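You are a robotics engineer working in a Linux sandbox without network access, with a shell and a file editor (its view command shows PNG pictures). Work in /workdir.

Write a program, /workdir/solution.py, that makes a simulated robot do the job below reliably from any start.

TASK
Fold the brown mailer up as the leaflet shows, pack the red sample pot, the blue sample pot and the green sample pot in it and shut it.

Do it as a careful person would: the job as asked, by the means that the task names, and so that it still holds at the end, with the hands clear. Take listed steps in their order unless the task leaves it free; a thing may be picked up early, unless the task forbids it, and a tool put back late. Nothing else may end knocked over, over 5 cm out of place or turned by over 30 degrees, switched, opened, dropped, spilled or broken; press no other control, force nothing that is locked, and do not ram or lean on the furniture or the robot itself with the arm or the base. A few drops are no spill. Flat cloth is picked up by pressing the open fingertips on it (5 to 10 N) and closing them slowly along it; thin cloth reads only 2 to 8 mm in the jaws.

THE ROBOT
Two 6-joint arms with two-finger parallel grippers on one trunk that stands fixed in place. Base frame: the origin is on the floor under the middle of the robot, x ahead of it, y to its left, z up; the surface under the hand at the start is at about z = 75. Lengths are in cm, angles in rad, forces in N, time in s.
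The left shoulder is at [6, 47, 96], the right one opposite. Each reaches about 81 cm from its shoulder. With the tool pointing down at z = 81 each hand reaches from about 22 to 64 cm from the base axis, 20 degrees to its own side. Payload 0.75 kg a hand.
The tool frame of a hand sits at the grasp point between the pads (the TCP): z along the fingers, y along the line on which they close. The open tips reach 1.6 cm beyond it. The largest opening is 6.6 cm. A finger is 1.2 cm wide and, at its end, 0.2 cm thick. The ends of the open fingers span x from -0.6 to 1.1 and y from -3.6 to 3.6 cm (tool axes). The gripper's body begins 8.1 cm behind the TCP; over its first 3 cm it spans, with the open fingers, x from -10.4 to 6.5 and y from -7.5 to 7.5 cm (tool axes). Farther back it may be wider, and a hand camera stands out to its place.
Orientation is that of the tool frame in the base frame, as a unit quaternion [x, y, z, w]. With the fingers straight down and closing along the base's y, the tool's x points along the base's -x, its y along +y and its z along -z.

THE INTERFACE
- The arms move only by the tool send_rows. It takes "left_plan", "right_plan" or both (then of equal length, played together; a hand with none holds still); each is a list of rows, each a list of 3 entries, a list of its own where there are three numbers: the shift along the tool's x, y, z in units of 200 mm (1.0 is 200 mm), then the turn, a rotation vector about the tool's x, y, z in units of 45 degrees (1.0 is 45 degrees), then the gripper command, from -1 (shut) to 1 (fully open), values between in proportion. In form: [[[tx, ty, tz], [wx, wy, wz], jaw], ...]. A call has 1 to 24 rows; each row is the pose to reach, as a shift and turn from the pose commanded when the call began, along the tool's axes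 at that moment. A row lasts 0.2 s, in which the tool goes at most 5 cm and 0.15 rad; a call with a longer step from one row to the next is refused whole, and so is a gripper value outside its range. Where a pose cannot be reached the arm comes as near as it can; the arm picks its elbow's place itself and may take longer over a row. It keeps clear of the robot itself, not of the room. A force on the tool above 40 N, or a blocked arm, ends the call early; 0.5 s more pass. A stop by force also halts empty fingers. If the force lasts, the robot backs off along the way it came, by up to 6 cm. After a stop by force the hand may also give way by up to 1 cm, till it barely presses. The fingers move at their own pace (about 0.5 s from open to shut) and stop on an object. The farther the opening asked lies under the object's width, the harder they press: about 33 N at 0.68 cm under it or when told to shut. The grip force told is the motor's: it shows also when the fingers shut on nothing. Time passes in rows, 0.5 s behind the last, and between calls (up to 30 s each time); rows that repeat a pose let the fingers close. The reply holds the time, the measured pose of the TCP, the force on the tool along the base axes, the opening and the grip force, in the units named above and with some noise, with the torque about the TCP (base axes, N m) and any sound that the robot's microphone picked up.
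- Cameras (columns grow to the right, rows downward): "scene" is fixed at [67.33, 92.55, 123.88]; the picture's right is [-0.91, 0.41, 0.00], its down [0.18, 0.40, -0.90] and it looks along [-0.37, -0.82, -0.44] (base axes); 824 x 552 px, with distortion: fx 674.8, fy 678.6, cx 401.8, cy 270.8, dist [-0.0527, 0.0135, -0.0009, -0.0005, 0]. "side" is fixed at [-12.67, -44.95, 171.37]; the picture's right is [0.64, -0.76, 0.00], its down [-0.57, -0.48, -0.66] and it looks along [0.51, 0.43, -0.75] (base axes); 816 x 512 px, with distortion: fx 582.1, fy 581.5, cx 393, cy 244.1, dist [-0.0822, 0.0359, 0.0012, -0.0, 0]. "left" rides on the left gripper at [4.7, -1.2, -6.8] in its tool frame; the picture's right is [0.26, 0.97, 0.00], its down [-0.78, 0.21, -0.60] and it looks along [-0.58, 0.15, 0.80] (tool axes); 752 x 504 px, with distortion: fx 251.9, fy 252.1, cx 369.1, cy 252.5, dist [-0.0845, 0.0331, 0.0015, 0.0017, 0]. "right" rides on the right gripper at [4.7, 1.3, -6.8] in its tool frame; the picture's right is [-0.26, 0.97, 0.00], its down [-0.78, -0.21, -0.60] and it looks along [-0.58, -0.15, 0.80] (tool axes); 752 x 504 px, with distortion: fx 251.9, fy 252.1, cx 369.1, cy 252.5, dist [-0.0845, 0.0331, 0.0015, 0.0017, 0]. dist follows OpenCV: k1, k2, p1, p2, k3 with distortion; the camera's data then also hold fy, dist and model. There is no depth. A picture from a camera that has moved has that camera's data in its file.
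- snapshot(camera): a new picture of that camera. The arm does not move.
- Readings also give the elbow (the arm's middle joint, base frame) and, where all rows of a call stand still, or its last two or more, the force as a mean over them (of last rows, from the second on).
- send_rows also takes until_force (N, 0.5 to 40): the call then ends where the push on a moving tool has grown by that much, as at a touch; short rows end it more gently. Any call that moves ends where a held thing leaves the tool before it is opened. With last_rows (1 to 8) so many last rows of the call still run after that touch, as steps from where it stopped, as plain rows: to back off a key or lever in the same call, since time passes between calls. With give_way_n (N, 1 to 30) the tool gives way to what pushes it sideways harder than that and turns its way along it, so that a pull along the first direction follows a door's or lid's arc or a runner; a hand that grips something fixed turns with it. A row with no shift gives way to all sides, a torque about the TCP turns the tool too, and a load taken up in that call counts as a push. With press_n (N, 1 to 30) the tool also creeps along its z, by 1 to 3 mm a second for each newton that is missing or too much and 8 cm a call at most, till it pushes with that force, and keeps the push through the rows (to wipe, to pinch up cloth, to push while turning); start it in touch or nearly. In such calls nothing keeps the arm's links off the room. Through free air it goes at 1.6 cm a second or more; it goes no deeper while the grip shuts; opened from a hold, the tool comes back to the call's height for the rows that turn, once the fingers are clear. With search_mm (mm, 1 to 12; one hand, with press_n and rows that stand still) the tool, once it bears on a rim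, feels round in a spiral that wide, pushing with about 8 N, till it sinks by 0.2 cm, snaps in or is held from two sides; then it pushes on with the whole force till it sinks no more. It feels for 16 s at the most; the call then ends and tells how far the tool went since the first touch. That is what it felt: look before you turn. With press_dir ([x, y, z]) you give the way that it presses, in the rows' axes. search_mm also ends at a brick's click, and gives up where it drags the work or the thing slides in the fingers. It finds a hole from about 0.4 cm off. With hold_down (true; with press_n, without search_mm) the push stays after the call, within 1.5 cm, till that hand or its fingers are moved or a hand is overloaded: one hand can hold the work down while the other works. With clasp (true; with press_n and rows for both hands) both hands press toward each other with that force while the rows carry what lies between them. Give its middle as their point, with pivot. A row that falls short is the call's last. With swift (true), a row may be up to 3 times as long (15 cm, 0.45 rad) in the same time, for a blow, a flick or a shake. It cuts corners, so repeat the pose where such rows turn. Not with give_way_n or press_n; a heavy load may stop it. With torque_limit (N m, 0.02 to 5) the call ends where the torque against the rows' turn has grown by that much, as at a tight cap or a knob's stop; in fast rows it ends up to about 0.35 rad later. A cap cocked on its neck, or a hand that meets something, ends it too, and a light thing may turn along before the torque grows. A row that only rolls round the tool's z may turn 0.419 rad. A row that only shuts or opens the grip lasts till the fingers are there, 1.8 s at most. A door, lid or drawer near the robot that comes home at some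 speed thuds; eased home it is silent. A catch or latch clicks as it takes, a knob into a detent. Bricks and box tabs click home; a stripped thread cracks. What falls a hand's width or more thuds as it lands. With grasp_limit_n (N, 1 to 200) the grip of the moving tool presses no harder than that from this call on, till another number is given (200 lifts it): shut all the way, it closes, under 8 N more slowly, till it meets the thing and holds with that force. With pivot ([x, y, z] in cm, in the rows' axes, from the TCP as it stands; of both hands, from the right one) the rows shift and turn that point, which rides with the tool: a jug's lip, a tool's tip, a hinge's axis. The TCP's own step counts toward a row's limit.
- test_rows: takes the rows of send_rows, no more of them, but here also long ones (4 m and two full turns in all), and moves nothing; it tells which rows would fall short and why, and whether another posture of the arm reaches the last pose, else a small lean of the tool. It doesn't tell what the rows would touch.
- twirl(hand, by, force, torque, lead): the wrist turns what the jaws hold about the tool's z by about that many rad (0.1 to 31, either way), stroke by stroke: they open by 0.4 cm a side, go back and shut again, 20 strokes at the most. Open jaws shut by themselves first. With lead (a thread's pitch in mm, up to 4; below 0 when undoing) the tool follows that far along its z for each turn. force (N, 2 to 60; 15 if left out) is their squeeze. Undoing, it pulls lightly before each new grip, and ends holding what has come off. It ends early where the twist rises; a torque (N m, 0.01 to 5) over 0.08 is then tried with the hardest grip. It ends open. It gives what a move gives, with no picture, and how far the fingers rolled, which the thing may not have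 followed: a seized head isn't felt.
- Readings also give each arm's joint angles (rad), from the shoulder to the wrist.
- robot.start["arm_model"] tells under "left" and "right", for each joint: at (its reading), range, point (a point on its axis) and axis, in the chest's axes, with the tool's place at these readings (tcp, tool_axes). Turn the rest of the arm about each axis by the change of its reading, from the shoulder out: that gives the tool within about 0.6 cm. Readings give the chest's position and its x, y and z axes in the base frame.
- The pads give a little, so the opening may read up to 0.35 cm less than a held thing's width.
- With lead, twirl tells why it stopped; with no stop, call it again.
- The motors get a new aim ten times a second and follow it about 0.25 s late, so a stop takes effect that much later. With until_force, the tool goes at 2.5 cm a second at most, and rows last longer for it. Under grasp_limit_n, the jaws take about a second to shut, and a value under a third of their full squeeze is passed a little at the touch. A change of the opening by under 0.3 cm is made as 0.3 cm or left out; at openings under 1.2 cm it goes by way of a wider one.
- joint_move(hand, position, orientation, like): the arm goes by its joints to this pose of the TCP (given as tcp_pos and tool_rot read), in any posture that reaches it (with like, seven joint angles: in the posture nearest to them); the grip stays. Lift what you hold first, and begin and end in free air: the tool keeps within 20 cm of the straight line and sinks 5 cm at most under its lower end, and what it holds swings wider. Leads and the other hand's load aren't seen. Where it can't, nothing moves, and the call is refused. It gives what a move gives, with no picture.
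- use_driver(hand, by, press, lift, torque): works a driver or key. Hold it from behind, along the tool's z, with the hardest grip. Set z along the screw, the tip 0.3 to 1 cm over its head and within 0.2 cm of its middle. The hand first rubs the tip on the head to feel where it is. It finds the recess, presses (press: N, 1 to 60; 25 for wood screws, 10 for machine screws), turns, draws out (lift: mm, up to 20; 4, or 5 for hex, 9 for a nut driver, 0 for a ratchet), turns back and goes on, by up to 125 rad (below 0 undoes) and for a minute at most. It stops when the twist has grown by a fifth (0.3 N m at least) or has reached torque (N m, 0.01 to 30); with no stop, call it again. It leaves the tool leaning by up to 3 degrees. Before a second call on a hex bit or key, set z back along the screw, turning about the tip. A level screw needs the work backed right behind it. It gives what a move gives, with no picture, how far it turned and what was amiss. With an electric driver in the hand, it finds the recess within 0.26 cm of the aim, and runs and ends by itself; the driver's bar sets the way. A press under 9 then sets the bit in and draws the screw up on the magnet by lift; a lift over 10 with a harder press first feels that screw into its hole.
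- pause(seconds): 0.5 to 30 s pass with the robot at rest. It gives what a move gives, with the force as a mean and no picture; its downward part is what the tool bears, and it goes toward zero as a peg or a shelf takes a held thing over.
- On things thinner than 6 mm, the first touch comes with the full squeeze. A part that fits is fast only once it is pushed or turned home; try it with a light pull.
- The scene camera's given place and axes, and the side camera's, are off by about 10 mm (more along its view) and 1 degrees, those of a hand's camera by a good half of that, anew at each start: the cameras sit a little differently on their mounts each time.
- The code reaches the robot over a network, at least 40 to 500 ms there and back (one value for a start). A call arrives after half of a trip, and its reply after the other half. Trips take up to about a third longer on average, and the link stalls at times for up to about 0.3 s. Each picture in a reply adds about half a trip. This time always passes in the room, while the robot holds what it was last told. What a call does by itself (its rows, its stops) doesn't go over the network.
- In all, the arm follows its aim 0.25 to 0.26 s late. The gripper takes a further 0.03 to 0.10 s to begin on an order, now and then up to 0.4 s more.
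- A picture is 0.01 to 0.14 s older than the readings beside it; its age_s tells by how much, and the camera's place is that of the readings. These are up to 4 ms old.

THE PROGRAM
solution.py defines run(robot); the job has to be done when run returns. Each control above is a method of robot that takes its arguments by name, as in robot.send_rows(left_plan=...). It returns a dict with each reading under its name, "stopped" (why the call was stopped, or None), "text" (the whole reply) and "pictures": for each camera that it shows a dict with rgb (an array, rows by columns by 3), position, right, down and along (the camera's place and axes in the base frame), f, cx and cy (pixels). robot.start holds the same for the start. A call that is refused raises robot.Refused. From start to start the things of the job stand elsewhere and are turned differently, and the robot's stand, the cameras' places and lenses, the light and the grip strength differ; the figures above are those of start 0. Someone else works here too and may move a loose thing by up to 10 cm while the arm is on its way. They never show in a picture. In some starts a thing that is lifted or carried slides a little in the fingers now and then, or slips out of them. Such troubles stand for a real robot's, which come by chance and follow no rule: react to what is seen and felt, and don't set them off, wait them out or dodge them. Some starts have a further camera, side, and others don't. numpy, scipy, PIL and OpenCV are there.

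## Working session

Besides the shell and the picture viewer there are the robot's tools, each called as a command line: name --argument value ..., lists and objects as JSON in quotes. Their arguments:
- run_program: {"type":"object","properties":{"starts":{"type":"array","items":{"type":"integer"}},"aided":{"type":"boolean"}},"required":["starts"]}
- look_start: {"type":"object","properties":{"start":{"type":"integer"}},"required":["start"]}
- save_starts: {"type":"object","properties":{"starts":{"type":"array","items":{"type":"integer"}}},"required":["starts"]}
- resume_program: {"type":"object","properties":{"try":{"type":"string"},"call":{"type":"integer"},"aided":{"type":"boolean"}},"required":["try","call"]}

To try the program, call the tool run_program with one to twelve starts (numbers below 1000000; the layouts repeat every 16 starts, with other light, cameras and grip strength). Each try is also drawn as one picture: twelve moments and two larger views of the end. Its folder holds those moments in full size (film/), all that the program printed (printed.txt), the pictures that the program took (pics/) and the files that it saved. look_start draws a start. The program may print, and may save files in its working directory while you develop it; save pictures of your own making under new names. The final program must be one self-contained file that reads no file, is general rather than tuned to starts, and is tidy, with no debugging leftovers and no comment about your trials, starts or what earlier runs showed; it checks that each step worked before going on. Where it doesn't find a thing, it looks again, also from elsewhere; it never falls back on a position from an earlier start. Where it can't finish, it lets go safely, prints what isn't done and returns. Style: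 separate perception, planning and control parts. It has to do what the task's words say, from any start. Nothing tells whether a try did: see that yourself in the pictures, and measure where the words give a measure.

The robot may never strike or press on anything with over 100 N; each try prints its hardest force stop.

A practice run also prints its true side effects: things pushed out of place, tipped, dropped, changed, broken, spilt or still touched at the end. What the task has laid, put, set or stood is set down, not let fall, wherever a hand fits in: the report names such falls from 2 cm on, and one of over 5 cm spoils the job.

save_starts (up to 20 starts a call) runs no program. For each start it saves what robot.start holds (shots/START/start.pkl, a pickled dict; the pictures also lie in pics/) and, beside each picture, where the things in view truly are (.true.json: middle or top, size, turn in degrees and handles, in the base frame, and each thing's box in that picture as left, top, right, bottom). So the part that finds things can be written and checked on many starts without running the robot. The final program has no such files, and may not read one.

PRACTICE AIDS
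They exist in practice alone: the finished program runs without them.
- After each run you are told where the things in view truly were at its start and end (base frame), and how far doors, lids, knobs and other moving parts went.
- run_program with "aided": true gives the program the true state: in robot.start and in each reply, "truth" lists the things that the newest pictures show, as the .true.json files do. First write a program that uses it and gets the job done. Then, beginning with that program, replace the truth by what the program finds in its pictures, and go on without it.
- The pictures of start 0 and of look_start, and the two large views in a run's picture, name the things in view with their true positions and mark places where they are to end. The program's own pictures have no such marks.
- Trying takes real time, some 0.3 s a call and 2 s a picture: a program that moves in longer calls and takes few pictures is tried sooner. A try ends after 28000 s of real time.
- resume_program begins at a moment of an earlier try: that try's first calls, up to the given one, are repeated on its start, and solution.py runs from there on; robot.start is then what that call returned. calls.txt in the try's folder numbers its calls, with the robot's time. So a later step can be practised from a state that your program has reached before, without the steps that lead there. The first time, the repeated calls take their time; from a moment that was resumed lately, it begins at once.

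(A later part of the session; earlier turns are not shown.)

```bash
cd /workdir; cat src/e_move.py src/f_job.py
```

```text
# ======================================================================================
# Control
# ======================================================================================

class Link:
    """The robot, with its newest readings."""

    def __init__(self, robot):
        self.robot, self.reply = robot, robot.start

    def call(self, control, **arguments):
        try:
            self.reply = getattr(self.robot, control)(**arguments)
        except self.robot.Refused as refusal:
            raise Trouble(f"{control} was refused: {refusal}") from refusal
        return self.reply

    def wait(self, seconds):
        self.call("pause", seconds=seconds)

    def view(self, camera):
        return View(self.robot.snapshot(camera=camera)["pictures"][camera])


class Hand:
    """Leads one soft arm along true tip poses, making up for its joints' offsets, sag, friction and give."""
    STIFFNESS = np.array([43, 265, 227, 10, 37, 10.4]) * 100
    PLAY = np.array([2.5, 16, 6.5, 2.5, 3, 2.5]) * 1e-3
    SAG = np.array([0, -0.021, -0.007, 0, 0, 0])

    def __init__(self, link, name):
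        self.link, self.name, self.arm = link, name, Arm(link.reply, name)
        self.offsets, self.bias, self.drift = np.zeros(6), np.zeros(6), np.zeros(6)
        self.mount = inverse(self.tip()) @ View(link.reply["pictures"][name]).camera
        self.way = Way(self.tip(), self.width())
        self.restart()

    def read(self, key):
        return self.link.reply[f"{self.name}_{key}"]

    def readings(self):
        return np.array(self.read("joint angles"))[JOINTS]

    def joints(self):
        return self.readings() + self.offsets

    def tip(self):
        return self.arm.forward(self.joints())

    def width(self):
        return self.read("grip_width")

    def balls(self):
        return self.arm.balls(self.joints(), self.width())

    def within_limits(self, q):
        return self.arm.room(q - self.offsets)

    def posture(self, T, near):
        options = [q for q in self.arm.postures(T) if self.within_limits(q) > 0.02]
        return min(options, key=lambda q: np.abs(q - near).sum(), default=None)

    def restart(self):
        """Takes the measured pose as the commanded one, as the robot does after a stop."""
        self.q = self.loaded = self.joints()
        self.motors, self.way = self.readings(), Way(self.tip(), self.way.width)

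    def calibrate(self, offsets):
        change, self.offsets = offsets - self.offsets, offsets
        self.q, self.loaded = self.q + change, self.loaded + change
        self.way = self.way._replace(pose=self.arm.forward(self.q))

    def aim(self, way):
        """Advances to a way; gives the motor angles that bring the tip there with its push."""
        q = self.posture(way.pose, self.q)
        if q is None or np.abs(q - self.q).max() > 0.7:
            raise Trouble(f"the {self.name} arm cannot follow its path")
        T, points, axes = self.arm.chain(q)
        loaded = q + np.cross(axes, T[:3, 3] - points) @ way.push / self.STIFFNESS
        self.drift = np.clip(self.drift + (loaded - self.loaded) / 0.002, -1, 1)
        self.q, self.loaded, self.way = q, loaded, way
        return loaded - self.offsets + self.bias + self.PLAY * self.drift

    def tool(self, motors):
        return self.arm.forward(motors) @ inverse(TIP)

    def targets(self, ways):
        """Advances along the ways; gives the motor angles and the opening for each."""
        state = (self.q, self.loaded, self.way, self.drift)
        try:
            return [(self.aim(way), way.width) for way in ways]
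        except Trouble:
            self.q, self.loaded, self.way, self.drift = state
            raise

    def row(self, motors, width):
        step = inverse(self.tool(self.motors)) @ self.tool(motors)
        return [(step[:3, 3] / 20).tolist(), (rot_log(step[:3, :3]) / (np.pi / 4)).tolist(),
                float(np.clip(2 * width / OPEN - 1, -1, 1))]

    def follow(self, ways, step=1.5, turn=0.09, rest=1):
        play({self: subdivide(self.way, ways, step, turn)}, rest)

    def change(self, rest=1, **changes):
        self.follow([self.way._replace(**changes)], rest=rest)

    def shift(self, shift, step=1.5, **changes):
        self.follow([self.way._replace(pose=shifted(self.way.pose, shift), **changes)], step)

    def jump(self, q):
        """Goes to a posture by the joints."""
        self.bias, self.drift = self.SAG.copy(), np.sign(q - self.q)
        motors = np.clip(q - self.offsets + self.bias + self.PLAY * self.drift, *(self.arm.limits + [0.02, -0.02]).T)
        T = self.tool(motors)
        reply = self.link.call("joint_move", hand=self.name, position=T[:3, 3].tolist(),
                               orientation=Rotation.from_matrix(T[:3, :3]).as_quat().tolist(),
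                               like=np.insert(motors, 2, 0.0).tolist())
        self.q, self.loaded, self.motors, self.way = q, q, motors, Way(self.arm.forward(q), self.way.width)
        if reply["stopped"] or np.abs(self.joints() - q).max() > 0.15:
            self.restart()
            raise Trouble(f"the {self.name} arm did not get to its posture")

    def error(self):
        return self.way.pose[:3, 3] - self.tip()[:3, 3]

    def trim(self):
        """Learns, in free air, how far the joints rest from their aims."""
        self.bias = self.bias + self.q - self.joints()

    def settle(self, tolerance=0.12):
        """Brings the tip onto its aim, in free air."""
        for _ in range(3):
            if np.linalg.norm(self.error()) < tolerance:
                break
            miss = self.q - self.joints()
            self.drift = np.where(np.abs(miss) > 0.002, 0.8 * np.sign(miss), self.drift)
            self.trim()
            self.change(rest=2)

    def felt(self):
        """The force that the tip gives, from how far the joints are held off their motors."""
        T, points, axes = self.arm.chain(self.joints())
        torques = self.STIFFNESS * (self.motors - self.readings() - self.PLAY * self.drift - self.bias)
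        trust = 1 / (0.7 * self.STIFFNESS * self.PLAY + 4)
        return np.linalg.lstsq(np.cross(axes, T[:3, 3] - points) * trust[:, None], torques * trust, rcond=None)[0]

    def touch_down(self, drop, force):
        """Sinks by about drop till the tips meet something, then presses with this force."""
        self.trim()
        self.shift(-UP * (drop + 0.3), step=0.3)
        for _ in range(4):
            if self.error()[2] < -0.25:
                return self.shift(-UP * self.error()[2], push=-UP * force)
            self.shift(-UP * 0.35)
        raise Trouble(f"the {self.name} hand found nothing to press on")

    def grip(self):
        """Shuts the fingers; gives the thickness between them."""
        self.change(width=0.0, rest=4)
        return self.width()


def play(paths, rest=1):
    """Leads one hand or both through equally many ways, about one a row."""
    targets = {hand: hand.targets(ways + ways[-1:] * rest) for hand, ways in paths.items()}
    rows, last = [], {hand: hand.motors for hand in paths}
    for station in zip(*targets.values()):
        station = dict(zip(paths, station))
        steps = [apart(hand.tool(last[hand]), hand.tool(station[hand][0])) for hand in paths]
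        count = int(np.max(np.divide(steps, (4.5, 0.135)))) + 1
        rows += [{hand: (last[hand] + (motors - last[hand]) * (i + 1) / count, width)
                  for hand, (motors, width) in station.items()} for i in range(count)]
        last = {hand: motors for hand, (motors, _) in station.items()}
    for i in range(0, len(rows), 24):
        call = rows[i:i + 24]
        reply = next(iter(paths)).link.call(
            "send_rows", **{f"{hand.name}_plan": [hand.row(*row[hand]) for row in call] for hand in paths})
        for hand, (motors, _) in call[-1].items():
            hand.motors = motors
        if reply["stopped"] or "now the measured one" in reply["text"] or "out of reach" in reply["text"]:
            for hand, (_, width) in call[-1].items():
                hand.way = hand.way._replace(width=width)
                hand.restart()
            raise Trouble(f"a move was stopped: {reply['stopped'] or 'out of reach'}")
# ======================================================================================
# The job
# ======================================================================================

class Job:
    PARKING = {"left": (27, 46, 99), "right": (27, -20, 101)}

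    def __init__(self, robot):
        self.link = Link(robot)
        self.hands = {name: Hand(self.link, name) for name in HANDS}
        self.left, self.right = self.hands.values()
        self.room = Room(self.hands)

    @property
    def mailer(self):
        return self.room.mailer

    # ---- getting about

    def travel(self, hand, q, width=OPEN):
        if abs(hand.way.width - width) > 0.05:
            hand.change(width=width, rest=2)
        for posture in self.room.route(hand, q, width):
            for leg in straight_legs(hand.arm, hand.q, posture):
                hand.jump(leg)

    def begin(self, hand, ways):
        """Brings the hand to the first way of a path, in a posture in which it can follow all of it."""
        q, margin = self.room.best_posture(hand, ways, self.room.other(hand).balls())
        if margin < -0.3:
            raise Trouble(f"the {hand.name} arm has no room for its path")
        self.travel(hand, q, ways[0].width)
        hand.trim()

    def park(self, hand):
        self.travel(hand, hand.posture(pose(leaning(0, 0), self.PARKING[hand.name]), np.array([0, 0, 2, 0, 1, 0])))

    def view(self, hand):
        view = self.link.view(hand.name)
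        view.camera = hand.tip() @ hand.mount
        return view.hide(self.room.blinds(hand, hand.balls()))

    def view_from(self, hand, points, azimuths, leans, distances, attempt=0):
        """A picture of the points from the nearest fit viewpoint, or from a later one on a new attempt."""
        options = self.room.viewpoints(hand, points, azimuths, leans, distances, 32)
        if not options:
            raise Trouble(f"the {hand.name} hand finds no viewpoint")
        options.sort(key=lambda q: np.abs(q - hand.q).sum())
        self.travel(hand, options[min(8 * attempt, len(options) - 1)])
        self.link.wait(0.5)
        return self.view(hand)

    # ---- finding things

    def find_blank(self):
        """Finds the flat blank roughly, in any camera."""
        for camera in ("scene", *HANDS, "scene"):
            view = self.link.view(camera).hide(np.vstack([hand.balls()[FINGER_BALLS:] for hand in self.hands.values()
                                                          if hand.name != camera]))
            guess = search_mailer(view, Mailer(on_table(38, 15, 0)), span=28, turn=180, step=2.0)
            fit = fit_mailer([view], guess, camera_slack=sigmas_of(1, 2))
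            if fit.match > 0.85 and fit.edges > 80:
                self.room.mailer = fit.mailer
                return
        raise Trouble("the mailer is not in sight")

    def calibrate(self):
        """Finds the cameras' mounts and the joints' offsets, with the flat blank as a target."""
        self.find_blank()
        for hand in self.hands.values():
            mount = find_mount(self.view(hand), hand.mount, hand.width())
            self.park(hand)
            mount = find_mount(self.view(hand), hand.mount, hand.width()) if mount is None else mount
            if mount is None:
                raise Trouble(f"the {hand.name} camera does not show its fingers")
            hand.mount = mount
        for _ in range(3):
            shots = [shot for hand in (self.right, self.left) for shot in self.shoot_blank(hand)]
            offsets, place, misfits = fit_offsets({n: h.arm for n, h in self.hands.items()}, shots, self.mailer.place)
            if misfits.max() < 2.5:
                for name, hand in self.hands.items():
                    hand.calibrate(offsets[name])
                self.room.mailer = Mailer(place)
                return
            self.find_blank()
        raise Trouble("the arms could not be calibrated")

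    def shoot_blank(self, hand):
        target, shots = self.mailer.point(4, 0, 0), []
        azimuths = (-150, 50) if hand is self.left else (0, 130)
        options = self.room.viewpoints(hand, self.mailer.points()[::20], azimuths, (0, 50), (26, 34), 80)
        for q in telling_postures(hand, options, target, 9):
            self.travel(hand, q)
            self.link.wait(0.5)
            camera = locate_camera(self.view(hand), self.mailer)
            if camera is not None:
                shots.append((hand.name, hand.readings(), camera @ inverse(hand.mount)))
            if len(shots) == 5:
                self.park(hand)
                return shots
        raise Trouble(f"the {hand.name} camera does not see the blank well")

    def find_pots(self):
        """Finds the pots and the board that they stand on."""
        target, around = np.array([37.0, -12.0, TABLE]), at_height(14 * np.transpose(cos_sin(np.arange(0, 360, 15))), 0)
        for attempt in range(5):
            view = self.view_from(self.right, target + around, (-30, 110), (0, 15), (30, 38), attempt)
            pots = {colour: find_pot(view, colour, target, TABLE + BOARD + POT_HEIGHT, 28) for colour in COLOURS}
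            self.room.pots.update({colour: pot for colour, pot in pots.items() if pot is not None})
            if self.room.pots:
                target = np.mean(list(self.room.pots.values()), 0) * [1, 1, 0] + UP * TABLE
                self.room.board = find_board(view, list(self.room.pots.values()))
            if len(self.room.pots) == len(COLOURS) and self.room.board is not None:
                return
        raise Trouble("the pots are not all in sight")

    def look(self, hand, hinges=None, azimuths=(-150, -30), leans=(10, 40), freedom=STANDING):
        """Measures where the mailer stands and how far the given creases are folded."""
        turn = heading_of(self.mailer.place)
        for attempt in range(4):
            view = self.view_from(hand, self.mailer.points()[::20], np.add(azimuths, turn), leans, (27, 34), attempt)
            fit = fit_mailer([view], self.mailer, hinges, freedom)
            if fit.match < 0.97:
                fit = fit_mailer([view], search_mailer(view, self.mailer, span=14, turn=40, step=1.25), hinges, freedom)
            if fit.match > 0.95 and fit.edges > 60:
                self.room.mailer = fit.mailer
                return fit
        raise Trouble("the mailer does not look as it should")

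    # ---- raising the front and back walls

    def drag(self, goal):
        """Slides the mailer to a place under the left hand's open fingertips."""
        hand = self.left
        for _ in range(6):
            distance, angle = apart(self.mailer.place, goal)
            if distance < 1.0 and angle < 0.06:
                return
            places = [self.mailer.place, *self.room.slide_route(goal)]
            paths = [[Way(place @ press) for place in places] for press in drag_presses()]
            path = max(paths, key=lambda ways: min(self.room.best_posture(hand, ways)[1], 3))
            self.begin(hand, [Way(shifted(path[0].pose, 4 * UP)), *path])
            hand.shift(-3 * UP)
            hand.touch_down(1.0, 10)
            sunk = UP * (hand.way.pose[2, 3] - path[0].pose[2, 3])
            hand.follow(dragging([shifted(way.pose, sunk) for way in path], 10))
            hand.shift(hand.error() * [1, 1, 0])
            self.let_up(hand)
            self.room.mailer = self.mailer.placed(goal)
            self.look(hand)
        raise Trouble("the mailer does not slide to its place")

    @staticmethod
    def let_up(hand, rise=5.0):
        """Takes pressing fingertips off without dragging the work."""
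        hand.follow([Way(hand.tip(), hand.way.width, hand.way.push)])
        hand.change(push=np.zeros(3))
        hand.shift(rise * UP)

    def pin(self, hold):
        ways = placed(self.mailer.place, hold)
        self.begin(self.right, ways)
        self.right.follow([Way(shifted(ways[-1].pose, UP))])
        self.right.touch_down(1.0, 20)

    def lift_ear(self, end):
        """Lifts a flat left ear by its edge and holds it till it stays half up."""
        hand, outward = self.left, self.mailer.direction(0, 1, 0)
        arc = placed(self.mailer.place, [ear_lift(end, angle) for angle in range(0, 96, 5)])
        start = shifted(arc[0].pose, 0.8 * outward)
        self.begin(hand, [Way(shifted(start, 4 * UP)), *arc])
        hand.follow([Way(shifted(start, UP))])
        hand.touch_down(1.0, 0.5)
        hand.shift(-0.9 * outward, step=0.1, push=arc[0].push - 0.3 * UP)
        met = hand.tip()[:3, 3] - arc[0].pose[:3, 3]
        arc = [way._replace(pose=shifted(way.pose, met)) for way in arc]
        hand.follow(arc, step=0.4)
        self.link.wait(6)
        hand.follow([Way(way.pose) for way in arc[15:9:-1]])
        hand.shift(2 * outward)
        hand.shift(6 * UP)
        self.room.mailer = self.mailer.folded({ear_name(end, 1): 50})

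    def raise_wall(self, end):
        """Folds the front or back wall up, by its left ear."""
        hand, wall, ear = self.left, END_NAMES[end], ear_name(end, 1)
        paths = [[ear_grasp(end, 0, 50, out=4.5, width=3), *wall_swing(end, 50)], [ear_lift(end, a) for a in (0, 45, 95)]]
        goal, hold = self.room.choose_place((39, 19, 0) if end > 0 else (43, 19, -10), [self.mailer],
                                            self.right, strip_holds(), hand, paths)
        self.drag(goal)
        self.pin(hold)
        self.look(hand)
        self.lift_ear(end)
        self.look(hand, {ear: 30})
        angle = self.mailer.angles[ear]
        if angle < 35:
            raise Trouble(f"the {ear} did not come up")
        place, swing = self.mailer.place, wall_swing(end, angle)
        ways = placed(place, [ear_grasp(end, 0, angle, out=5, width=3), ear_grasp(end, 0, angle, width=3), *swing])
        self.begin(hand, ways)
        hand.follow(ways[1:2], step=0.8)
        hand.settle()
        if hand.grip() < 0.12:
            raise Trouble(f"the fingers missed the {ear}")
        hand.follow(ways[3:], step=1.0, turn=0.08)
        self.link.wait(25)
        hand.follow(placed(place, swing[-2:5:-1] + [ear_grasp(end, 90, 30)]), step=1.0)
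        self.link.wait(3)
        hand.follow(placed(place, [ear_grasp(end, 90, 15)]))
        hand.change(width=4, rest=3)
        hand.follow(placed(place, [ear_grasp(end, 90, 15, out=7, width=4)]))
        self.let_up(self.right)
        self.room.mailer = self.mailer.folded({wall: 88, ear: 0, ear_name(end, -1): -12})
        self.look(hand, {wall: 15, ear: 25, ear_name(end, -1): 20, "lid": 10})


def run(robot):
    pass
```

```bash
cd /workdir; cat src/c_see.py
```

```text
# ======================================================================================
# Perception
# ======================================================================================

def sample(image, pixels):
    flat = pixels.reshape(-1, 2).astype(np.float32)
    padded = np.zeros((-(-len(flat) // 1024) * 1024 or 1024, 2), np.float32)
    padded[:len(flat)] = flat
    values = cv2.remap(np.asarray(image, np.float32), padded.reshape(-1, 1024, 2), None, cv2.INTER_LINEAR)
    return values.reshape(len(padded), *image.shape[2:])[:len(flat)].reshape(*pixels.shape[:-1], *image.shape[2:])


class View:
    """An undistorted, white-balanced picture with its camera's pose."""

    def __init__(self, picture):
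        self.focal = np.array([picture["f"], picture.get("fy", picture["f"])])
        self.centre = np.array([picture["cx"], picture["cy"]])
        U, _, V = np.linalg.svd(np.c_[picture["right"], picture["down"], picture["along"]])
        self.camera = pose(U @ V, picture["position"])
        K = np.array([[self.focal[0], 0, self.centre[0]], [0, self.focal[1], self.centre[1]], [0, 0, 1]])
        lens = np.array(picture.get("dist", np.zeros(5)), float)
        rgb = cv2.undistort(np.ascontiguousarray(picture["rgb"]), K, lens)
        self.shape = rgb.shape[:2]
        seen = cv2.undistort(np.full(self.shape, 255, np.uint8), K, lens)
        self.valid = cv2.erode(seen, np.ones((3, 3), np.uint8), borderValue=0) > 250
        smooth = cv2.GaussianBlur(rgb.astype(np.float32), (0, 0), 0.8)
        light = smooth.mean(2)
        tint = smooth / (light[..., None] + 1)
        grey = ((light > np.percentile(light, 40)) & (light < 245) & self.valid
                & (np.abs(tint[..., 0] - tint[..., 2]) < 0.25))
        self.rgb = smooth / np.median(tint[grey], 0)
        red, green, blue = self.rgb.transpose(2, 0, 1)
        self.light = self.rgb.mean(2)
        self.amber = red - blue
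        self.warmth = self.amber / (red + blue + 12)
        hue = (red - green) / np.maximum(self.amber, 1)
        self.card = (self.warmth > 0.085) & (hue > 0.2) & (hue < 0.8) & self.valid
        self.white = 1.25 * np.median(self.light[self.card]) if self.card.sum() > 3000 else np.median(self.light[grey])
        self.bare = (self.warmth < 0.05) & (self.light > 0.45 * self.white) & self.valid

    def hide(self, balls):
        """Where the robot is in the way, the picture tells nothing of what lies behind."""
        pixels = np.stack(np.meshgrid(*(np.arange(2, size, 4) for size in self.shape[::-1])), -1)
        points = self.on_plane(pixels.reshape(-1, 2), TABLE)
        hidden = out_of_sight(self.camera[:3, 3], points, balls) & (apply(inverse(self.camera), points)[:, 2] > 0)
        hidden = cv2.dilate(hidden.reshape(pixels.shape[:2]).astype(np.uint8), np.ones((3, 3), np.uint8))
        self.bare &= cv2.resize(hidden, self.shape[::-1], interpolation=cv2.INTER_NEAREST) == 0
        return self

    def project(self, points, camera=None):
        local = apply(inverse(self.camera if camera is None else camera), points)
        return local[..., :2] / np.maximum(local[..., 2:], 1e-3) * self.focal + self.centre

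    def on_plane(self, pixels, z):
        pixels = np.asarray(pixels, float)
        rays = np.concatenate([(pixels - self.centre) / self.focal, np.ones_like(pixels[..., :1])], -1)
        rays = rays @ self.camera[:3, :3].T
        return self.camera[:3, 3] + rays * (z - self.camera[2, 3]) / rays[..., 2:]

    def pixel_rate(self, points, normals, camera):
        """How fast the pixels move along their normals as the points move."""
        local = apply(inverse(camera), points)
        rate = normals * self.focal / local[:, 2:]
        return np.c_[rate, -(rate * local[:, :2]).sum(1) / local[:, 2]] @ camera[:3, :3].T

    def normals(self, points, tangents, camera):
        """Pixels of points on an edge, the edge's normals there and its length in pixels per cm."""
        pixels = self.project(points, camera)
        along = (self.project(points + 0.05 * tangents, camera) - pixels) / 0.05
        size = np.linalg.norm(along, axis=1) + 1e-9
        return pixels, along[:, ::-1] * [1, -1] / size[:, None], size


def profiles(pixels, normals, reach):
    """Offsets, and the pixels at these offsets along each normal."""
    offsets = np.arange(-reach - 3, reach + 4.0)
    return offsets, pixels[:, None] + offsets[:, None] * normals[:, None]


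def step_position(values, offsets, best):
    """Where exactly each profile rises, round its best index."""
    window = values[np.arange(len(values))[:, None], best[:, None] + np.arange(7)]
    rise = np.maximum(np.diff(window), 0) ** 2
    return offsets[best] + 0.5 + (rise * np.arange(6)).sum(1) / (rise.sum(1) + 1e-9)


def robust_step(jacobian, errors, prior, sigmas, reach):
    """One damped step of a fit that shrugs off wrong edges; also gives the fit's information."""
    step, damping = np.zeros(len(sigmas)), np.diag(1 / sigmas ** 2)
    for i in range(6):
        scale = max(0.6, reach / (3 + 2 * i))
        weights = 1 / (1 + ((errors - jacobian @ step) / scale) ** 2) / scale ** 2 / 6
        information = jacobian.T @ (weights[:, None] * jacobian) + damping
        step = np.linalg.solve(information, jacobian.T @ (weights * errors) - damping @ prior)
    return step, information


def sigmas_of(cm, degrees):
    return np.r_[np.broadcast_to(cm, 3), np.radians(np.broadcast_to(degrees, 3))]


# ---- the hand cameras on their mounts

def finger_edges(view, mount, width):
    """Points on the fingertips' outline (tip frame), their pixels and outward normals."""
    points, tangents, inside = [], [], []
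    for finger in (1, -1):
        near, far = np.array([0.5, finger * width / 2, 0]), np.array([-0.5, finger * width / 2, 0])
        outer = near + [0, finger * 0.15, 0]
        outer_way, far_way = np.array([0.21, finger * 0.411, -1]), np.array([-0.339, finger * 0.088, -1])
        for start, way, shares in ((outer, outer_way, np.linspace(0.2, 3, 12)), (far, far_way, np.linspace(0.2, 3, 12)),
                                   (far, near - far, np.linspace(0.15, 0.85, 8))):
            points += [start + way * share for share in shares]
            tangents += [way] * len(shares)
            inside += [(outer + far + outer_way + far_way) / 2] * len(shares)
    pixels, normals, _ = view.normals(np.array(points), np.array(tangents), mount)
    outward = np.sign(((pixels - view.project(inside, mount)) * normals).sum(1))
    return np.array(points), pixels, normals * outward[:, None]


def find_mount(view, nominal, width):
    """The camera's pose in the tip frame, from the open fingers in its picture; None if they don't show."""
    points, _, normals = finger_edges(view, nominal, width)
    steps = np.arange(-1.8, 1.81, 0.2)
    shifts = np.stack(np.meshgrid(steps, steps, steps), -1).reshape(-1, 3)
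    pixels = view.project(points[None] - shifts[:, None], nominal)
    log_red = np.log(cv2.GaussianBlur(view.rgb[..., 0], (0, 0), 1.5) + 10)
    contrast = np.clip(sample(log_red, pixels + 4 * normals) - sample(log_red, pixels - 4 * normals), -0.5, 0.5)
    mount = shifted(nominal, shifts[np.argmax(contrast.mean(1) - 0.01 * (shifts ** 2).sum(1))])
    for reach in (8, 5, 3, 3):
        points, pixels, normals = finger_edges(view, mount, width)
        offsets, line = profiles(pixels, normals, reach)
        red = sample(view.rgb[..., 0], line)
        rise = (red[:, 4:-2] - red[:, 2:-4]) / (red[:, 4:-2] + red[:, 2:-4] + 10)
        errors, found = step_position(red, offsets, rise.argmax(1)), rise.max(1) > 0.1
        rate = view.pixel_rate(points, normals, mount)
        jacobian = -np.c_[rate, np.cross(points - mount[:3, 3], rate)]
        step, _ = robust_step(jacobian[found], errors[found], difference(mount, nominal), sigmas_of(0.6, 0.5), reach)
        mount = nudged(mount, step)
    return mount if np.mean(found & (np.abs(errors) < 1)) > 0.6 else None


# ---- the mailer

def in_front(corners, near=0.8):
    """The part of a polygon (camera frame) that lies before the lens."""
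    kept = []
    for a, b in zip(corners, np.roll(corners, -1, 0)):
        if a[2] > near:
            kept.append(a)
        if (a[2] > near) != (b[2] > near):
            kept.append(a + (b - a) * (near - a[2]) / (b[2] - a[2]))
    return np.array(kept)


def silhouette(view, mailer, camera):
    mask, to_camera = np.zeros(view.shape, np.uint8), inverse(camera)
    for name, panel in PANELS.items():
        for z in (-CARD / 2, 0, CARD / 2):
            corners = in_front(apply(to_camera @ mailer.frames[name], at_height(panel.corners, z)))
            if len(corners) > 2:
                cv2.fillPoly(mask, [np.round(view.project(corners, np.eye(4)) * 8).astype(np.int32)], 1, 8, 3)
    return cv2.morphologyEx(mask, cv2.MORPH_CLOSE, np.ones((3, 3), np.uint8))


RIM_OWNERS = np.concatenate([[name] * len(panel.rim) for name, panel in PANELS.items()])
RIM_CARRIERS = {hinge: np.array([carried_by(hinge, name) for name in RIM_OWNERS]) for hinge in PANELS}


def outline(view, mailer, camera):
    """The model's rim points on its silhouette: their indices, places, pixels and outward normals."""
    mask = silhouette(view, mailer, camera).astype(np.float32)
    points = np.vstack([apply(mailer.frames[name], panel.rim) for name, panel in PANELS.items()])
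    tangents = np.vstack([panel.along @ mailer.frames[name][:3, :3].T for name, panel in PANELS.items()])
    pixels, normals, size = view.normals(points, tangents, camera)
    ahead, behind = sample(mask, pixels + 2.5 * normals), sample(mask, pixels - 2.5 * normals)
    normals[ahead > behind] *= -1
    twins = pixels.reshape(-1, 2, 2)[:, ::-1].reshape(-1, 2)
    depth = apply(inverse(camera), points)[:, 2]
    keep = ((np.abs(ahead - behind) > 0.9) & (((pixels - twins) * normals).sum(1) >= 0) & (depth > 2)
            & (pixels > 3).all(1) & (pixels < np.array(view.shape[::-1]) - 4).all(1)
            & (size * depth / view.focal[0] > 0.24))
    return np.flatnonzero(keep), points[keep], pixels[keep], normals[keep]


def card_edges(view, pixels, normals, reach):
    """How far along each normal the brown ends against a bare background, and whether it does."""
    offsets, line = profiles(pixels, normals, reach)
    amber, card, warmth, light, valid = (sample(image, line) for image in
                                         (view.amber, view.card, view.warmth, view.light, view.valid))
    drop = (amber[:, 2:-4] - amber[:, 4:-2]) / np.maximum(amber[:, :-6], 4)
    good = ((card[:, :-6] > 0.5) & (warmth[:, 6:] < 0.5 * warmth[:, :-6]) & (valid[:, 6:] > 0.99)
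            & (light[:, 6:] > 0.33 * view.white) & (drop > 0.2))
    best = np.argmax(np.where(good, np.minimum(drop, 0.6) - 0.25 * np.abs(offsets[3:-3]) / reach, -9), 1)
    return step_position(-amber, offsets, best), good.any(1)


STANDING = sigmas_of([5, 5, 0.02], [0.1, 0.1, 15])
FIXED = sigmas_of(0.001, 0.001)
KNOWN_CAMERA, LOOSE_CAMERA = sigmas_of(0.08, 0.3), sigmas_of(3, 10)
Fit = namedtuple("Fit", "mailer cameras match edges spread")


def fit_mailer(views, guess, hinges=None, freedom=STANDING, camera_slack=KNOWN_CAMERA,
               reaches=(25, 20, 12, 8, 5, 3, 3)):
    """Fits the model's outline to the pictures; hinges maps the free creases to how unsure they are."""
    hinges = hinges or {}
    mailer, cameras, own = guess, [view.camera for view in views], 6 + len(hinges)
    sigmas = np.r_[freedom, list(hinges.values()), np.tile(camera_slack, len(views))]
    for reach in reaches:
        jacobians, errors, hits = [], [], 0
        for i, (view, camera) in enumerate(zip(views, cameras)):
            index, points, pixels, normals = outline(view, mailer, camera)
            error, found = card_edges(view, pixels, normals, reach)
            rate = view.pixel_rate(points, normals, camera)
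            J = np.zeros((len(points), len(sigmas)))
            J[:, :6] = np.c_[rate, np.cross(points - mailer.place[:3, 3], rate)]
            for k, name in enumerate(hinges):
                frame, panel = mailer.frames[name], PANELS[name]
                swing = np.cross(frame[:3, :3] @ panel.axis, points - apply(frame, panel.hinge))
                J[:, 6 + k] = np.radians((rate * swing).sum(1)) * RIM_CARRIERS[name][index]
            J[:, own + 6 * i:own + 6 * i + 6] = -np.c_[rate, np.cross(points - camera[:3, 3], rate)]
            jacobians.append(J[found])
            errors.append(error[found])
            hits += np.sum(found & (np.abs(error) < 1.5))
        prior = np.r_[difference(mailer.place, guess.place), [mailer.angles[n] - guess.angles[n] for n in hinges],
                      np.ravel([difference(camera, view.camera) for camera, view in zip(cameras, views)])]
        step, information = robust_step(np.vstack(jacobians), np.concatenate(errors), prior, sigmas, reach)
        mailer = Mailer(nudged(mailer.place, step[:6]),
                        mailer.angles | {name: mailer.angles[name] + step[6 + k] for k, name in enumerate(hinges)})
        cameras = [nudged(camera, change) for camera, change in zip(cameras, step[own:].reshape(-1, 6))]
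    spread = np.sqrt(np.diag(np.linalg.inv(information)))
    match = min(agreement(view, mailer, camera) for view, camera in zip(views, cameras))
    return Fit(mailer, cameras, match, hits, dict(zip(hinges, spread[6:])) | {"place": spread[:3].max()})


def agreement(view, mailer, camera):
    """The share of the model's silhouette, and of the card close round it, on which the picture agrees."""
    mask = silhouette(view, mailer, camera)
    outside = cv2.distanceTransform(1 - mask, cv2.DIST_L2, 3)
    core = cv2.erode(mask, np.ones((5, 5), np.uint8)) > 0
    right = np.sum(core & view.card)
    return right / (right + np.sum(core & view.bare) + np.sum(view.card & (outside > 2.5) & (outside < 15)) + 1)


def search_mailer(view, guess, span, turn, step):
    """Slides and turns the model over the table till it covers the most brown."""
    evidence = cv2.GaussianBlur(view.card.astype(np.float32) - view.bare, (0, 0), 2)
    points = guess.points(rims=False)[::3] - guess.place[:3, 3]
    steps = np.arange(-span, span + 0.01, step)
    centres = guess.place[:3, 3] + at_height(np.stack(np.meshgrid(steps, steps), -1).reshape(-1, 2), 0)
    best = (-np.inf, None)
    for angle in np.arange(-turn, turn + 0.01, 4 * step):
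        R = rot_z(np.radians(angle))
        scores = sample(evidence, view.project(centres[:, None] + points @ R.T)).mean(1)
        if scores.max() > best[0]:
            best = (scores.max(), pose(R @ guess.place[:3, :3], centres[scores.argmax()]))
    return guess.placed(best[1])


def locate_camera(view, blank):
    """The pose of a hand's camera in the flat blank's frame, or None where the blank doesn't show well."""
    for span in (0, 5, 12):
        seen = search_mailer(view, blank, span, turn=2 * span, step=1.25)
        fit = fit_mailer([view], seen, freedom=FIXED, camera_slack=LOOSE_CAMERA,
                         reaches=(40, 40, 30, 20, 12, 8, 5, 3, 3, 3))
        if fit.match > 0.96 and fit.edges > 100:
            return inverse(seen.place) @ fit.cameras[0]
    return None


def fit_offsets(arms, shots, guess):
    """The joints' zero offsets and the blank's place, from (hand, joint readings, tip pose on the blank).

    Also gives how badly each shot fits: about 1 for a good one."""
    def misfits(x):
        place, rows = on_table(*x[12:]), []
        for name, readings, tip in shots:
            i = 6 * HANDS.index(name)
            change = difference(arms[name].forward(readings + x[i:i + 6]) @ inverse(tip), place)
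            rows.append(change / sigmas_of(0.1, 0.4))
        return np.array(rows)
    x = least_squares(lambda x: np.r_[misfits(x).ravel(), x[:12] / 0.05],
                      np.r_[np.zeros(12), guess[:2, 3], heading_of(guess)], loss="soft_l1").x
    return dict(zip(HANDS, x[:12].reshape(2, 6))), on_table(*x[12:]), np.sqrt((misfits(x) ** 2).mean(1))


# ---- the pots and their board

def top_view(view, centre, z, half, step):
    """The picture as it would look from straight above on the plane at z, and the place of each pixel."""
    steps = np.arange(-half, half + step / 2, step)
    grid = np.stack([*np.meshgrid(centre[0] + steps, centre[1] + steps), np.full((len(steps),) * 2, z)], -1)
    return sample(view.rgb * view.valid[..., None], view.project(grid)), grid


def colourfulness(rgb, colour):
    channel = ("red", "green", "blue").index(colour)
    others = np.delete(rgb, channel, -1)
    rival = others.max(-1) if colour != "red" else others[..., 0] + 2 * np.maximum(others[..., 0] - others[..., 1], 0)
    return (rgb[..., channel] - rival) / (rgb[..., channel] + 25)


def find_pot(view, colour, near, z, half=22):
    """The middle of the lid, at height z, that has a white label in a ring of this colour; or None."""
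    step = 0.1
    rgb, grid = top_view(view, near, z, half, step)
    tint = np.minimum(cv2.GaussianBlur(colourfulness(rgb, colour), (0, 0), 1), 0.3)
    ring = [np.roll(tint, np.round(np.multiply(cos_sin(a), 1.62 / step)).astype(int), (0, 1)) for a in range(0, 360, 24)]
    paleness = cv2.GaussianBlur(rgb.min(2) / (rgb.max(2) + 15), (0, 0), 0.5 / step)
    score = np.sort(ring, 0)[2:8].mean(0) * (paleness > 0.65) * (cv2.GaussianBlur(rgb.min(2), (0, 0), 5) > 0.4 * view.white)
    if score.max() < 0.08:
        return None
    centre = grid.reshape(-1, 3)[score.argmax()]
    ways = at_height(np.transpose(cos_sin(np.arange(0, 360, 10))), 0)
    radii = np.arange(0.7, 1.9, 0.03)
    for _ in range(3):
        white = sample(view.rgb.min(2), view.project(centre + radii[None, :, None] * ways[:, None]))
        edge = radii[4:-4][np.argmax(white[:, :-8] - white[:, 8:], 1)]
        circle = least_squares(lambda x: edge - x[2] - ways[:, :2] @ x[:2], [0, 0, 1.3], loss="cauchy", f_scale=0.06).x
        centre = centre + [*circle[:2], 0]
    return centre if 1.0 < circle[2] < 1.7 else None


def find_board(view, pots):
    """The corners of the blue board under the pots, or None."""
    step = 0.25
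    rgb, grid = top_view(view, np.mean(pots, 0), TABLE + BOARD, 24, step)
    blue = cv2.morphologyEx((colourfulness(rgb, "blue") > 0.11).astype(np.uint8), cv2.MORPH_OPEN, np.ones((3, 3)))
    count, labels = cv2.connectedComponents(cv2.morphologyEx(blue, cv2.MORPH_CLOSE, np.ones((9, 9))))
    close = np.min([np.linalg.norm(grid[..., :2] - pot[:2], axis=2) for pot in pots], 0) < 4.5
    votes = np.bincount(labels[close], minlength=count)[1:]
    if not votes.any():
        return None
    centre, size, angle = cv2.minAreaRect(grid[labels == 1 + votes.argmax()][:, :2].astype(np.float32))
    return cv2.boxPoints((centre, np.add(size, 1.0), angle)) if 7 < min(size) < 14 and 19 < max(size) < 30 else None
```

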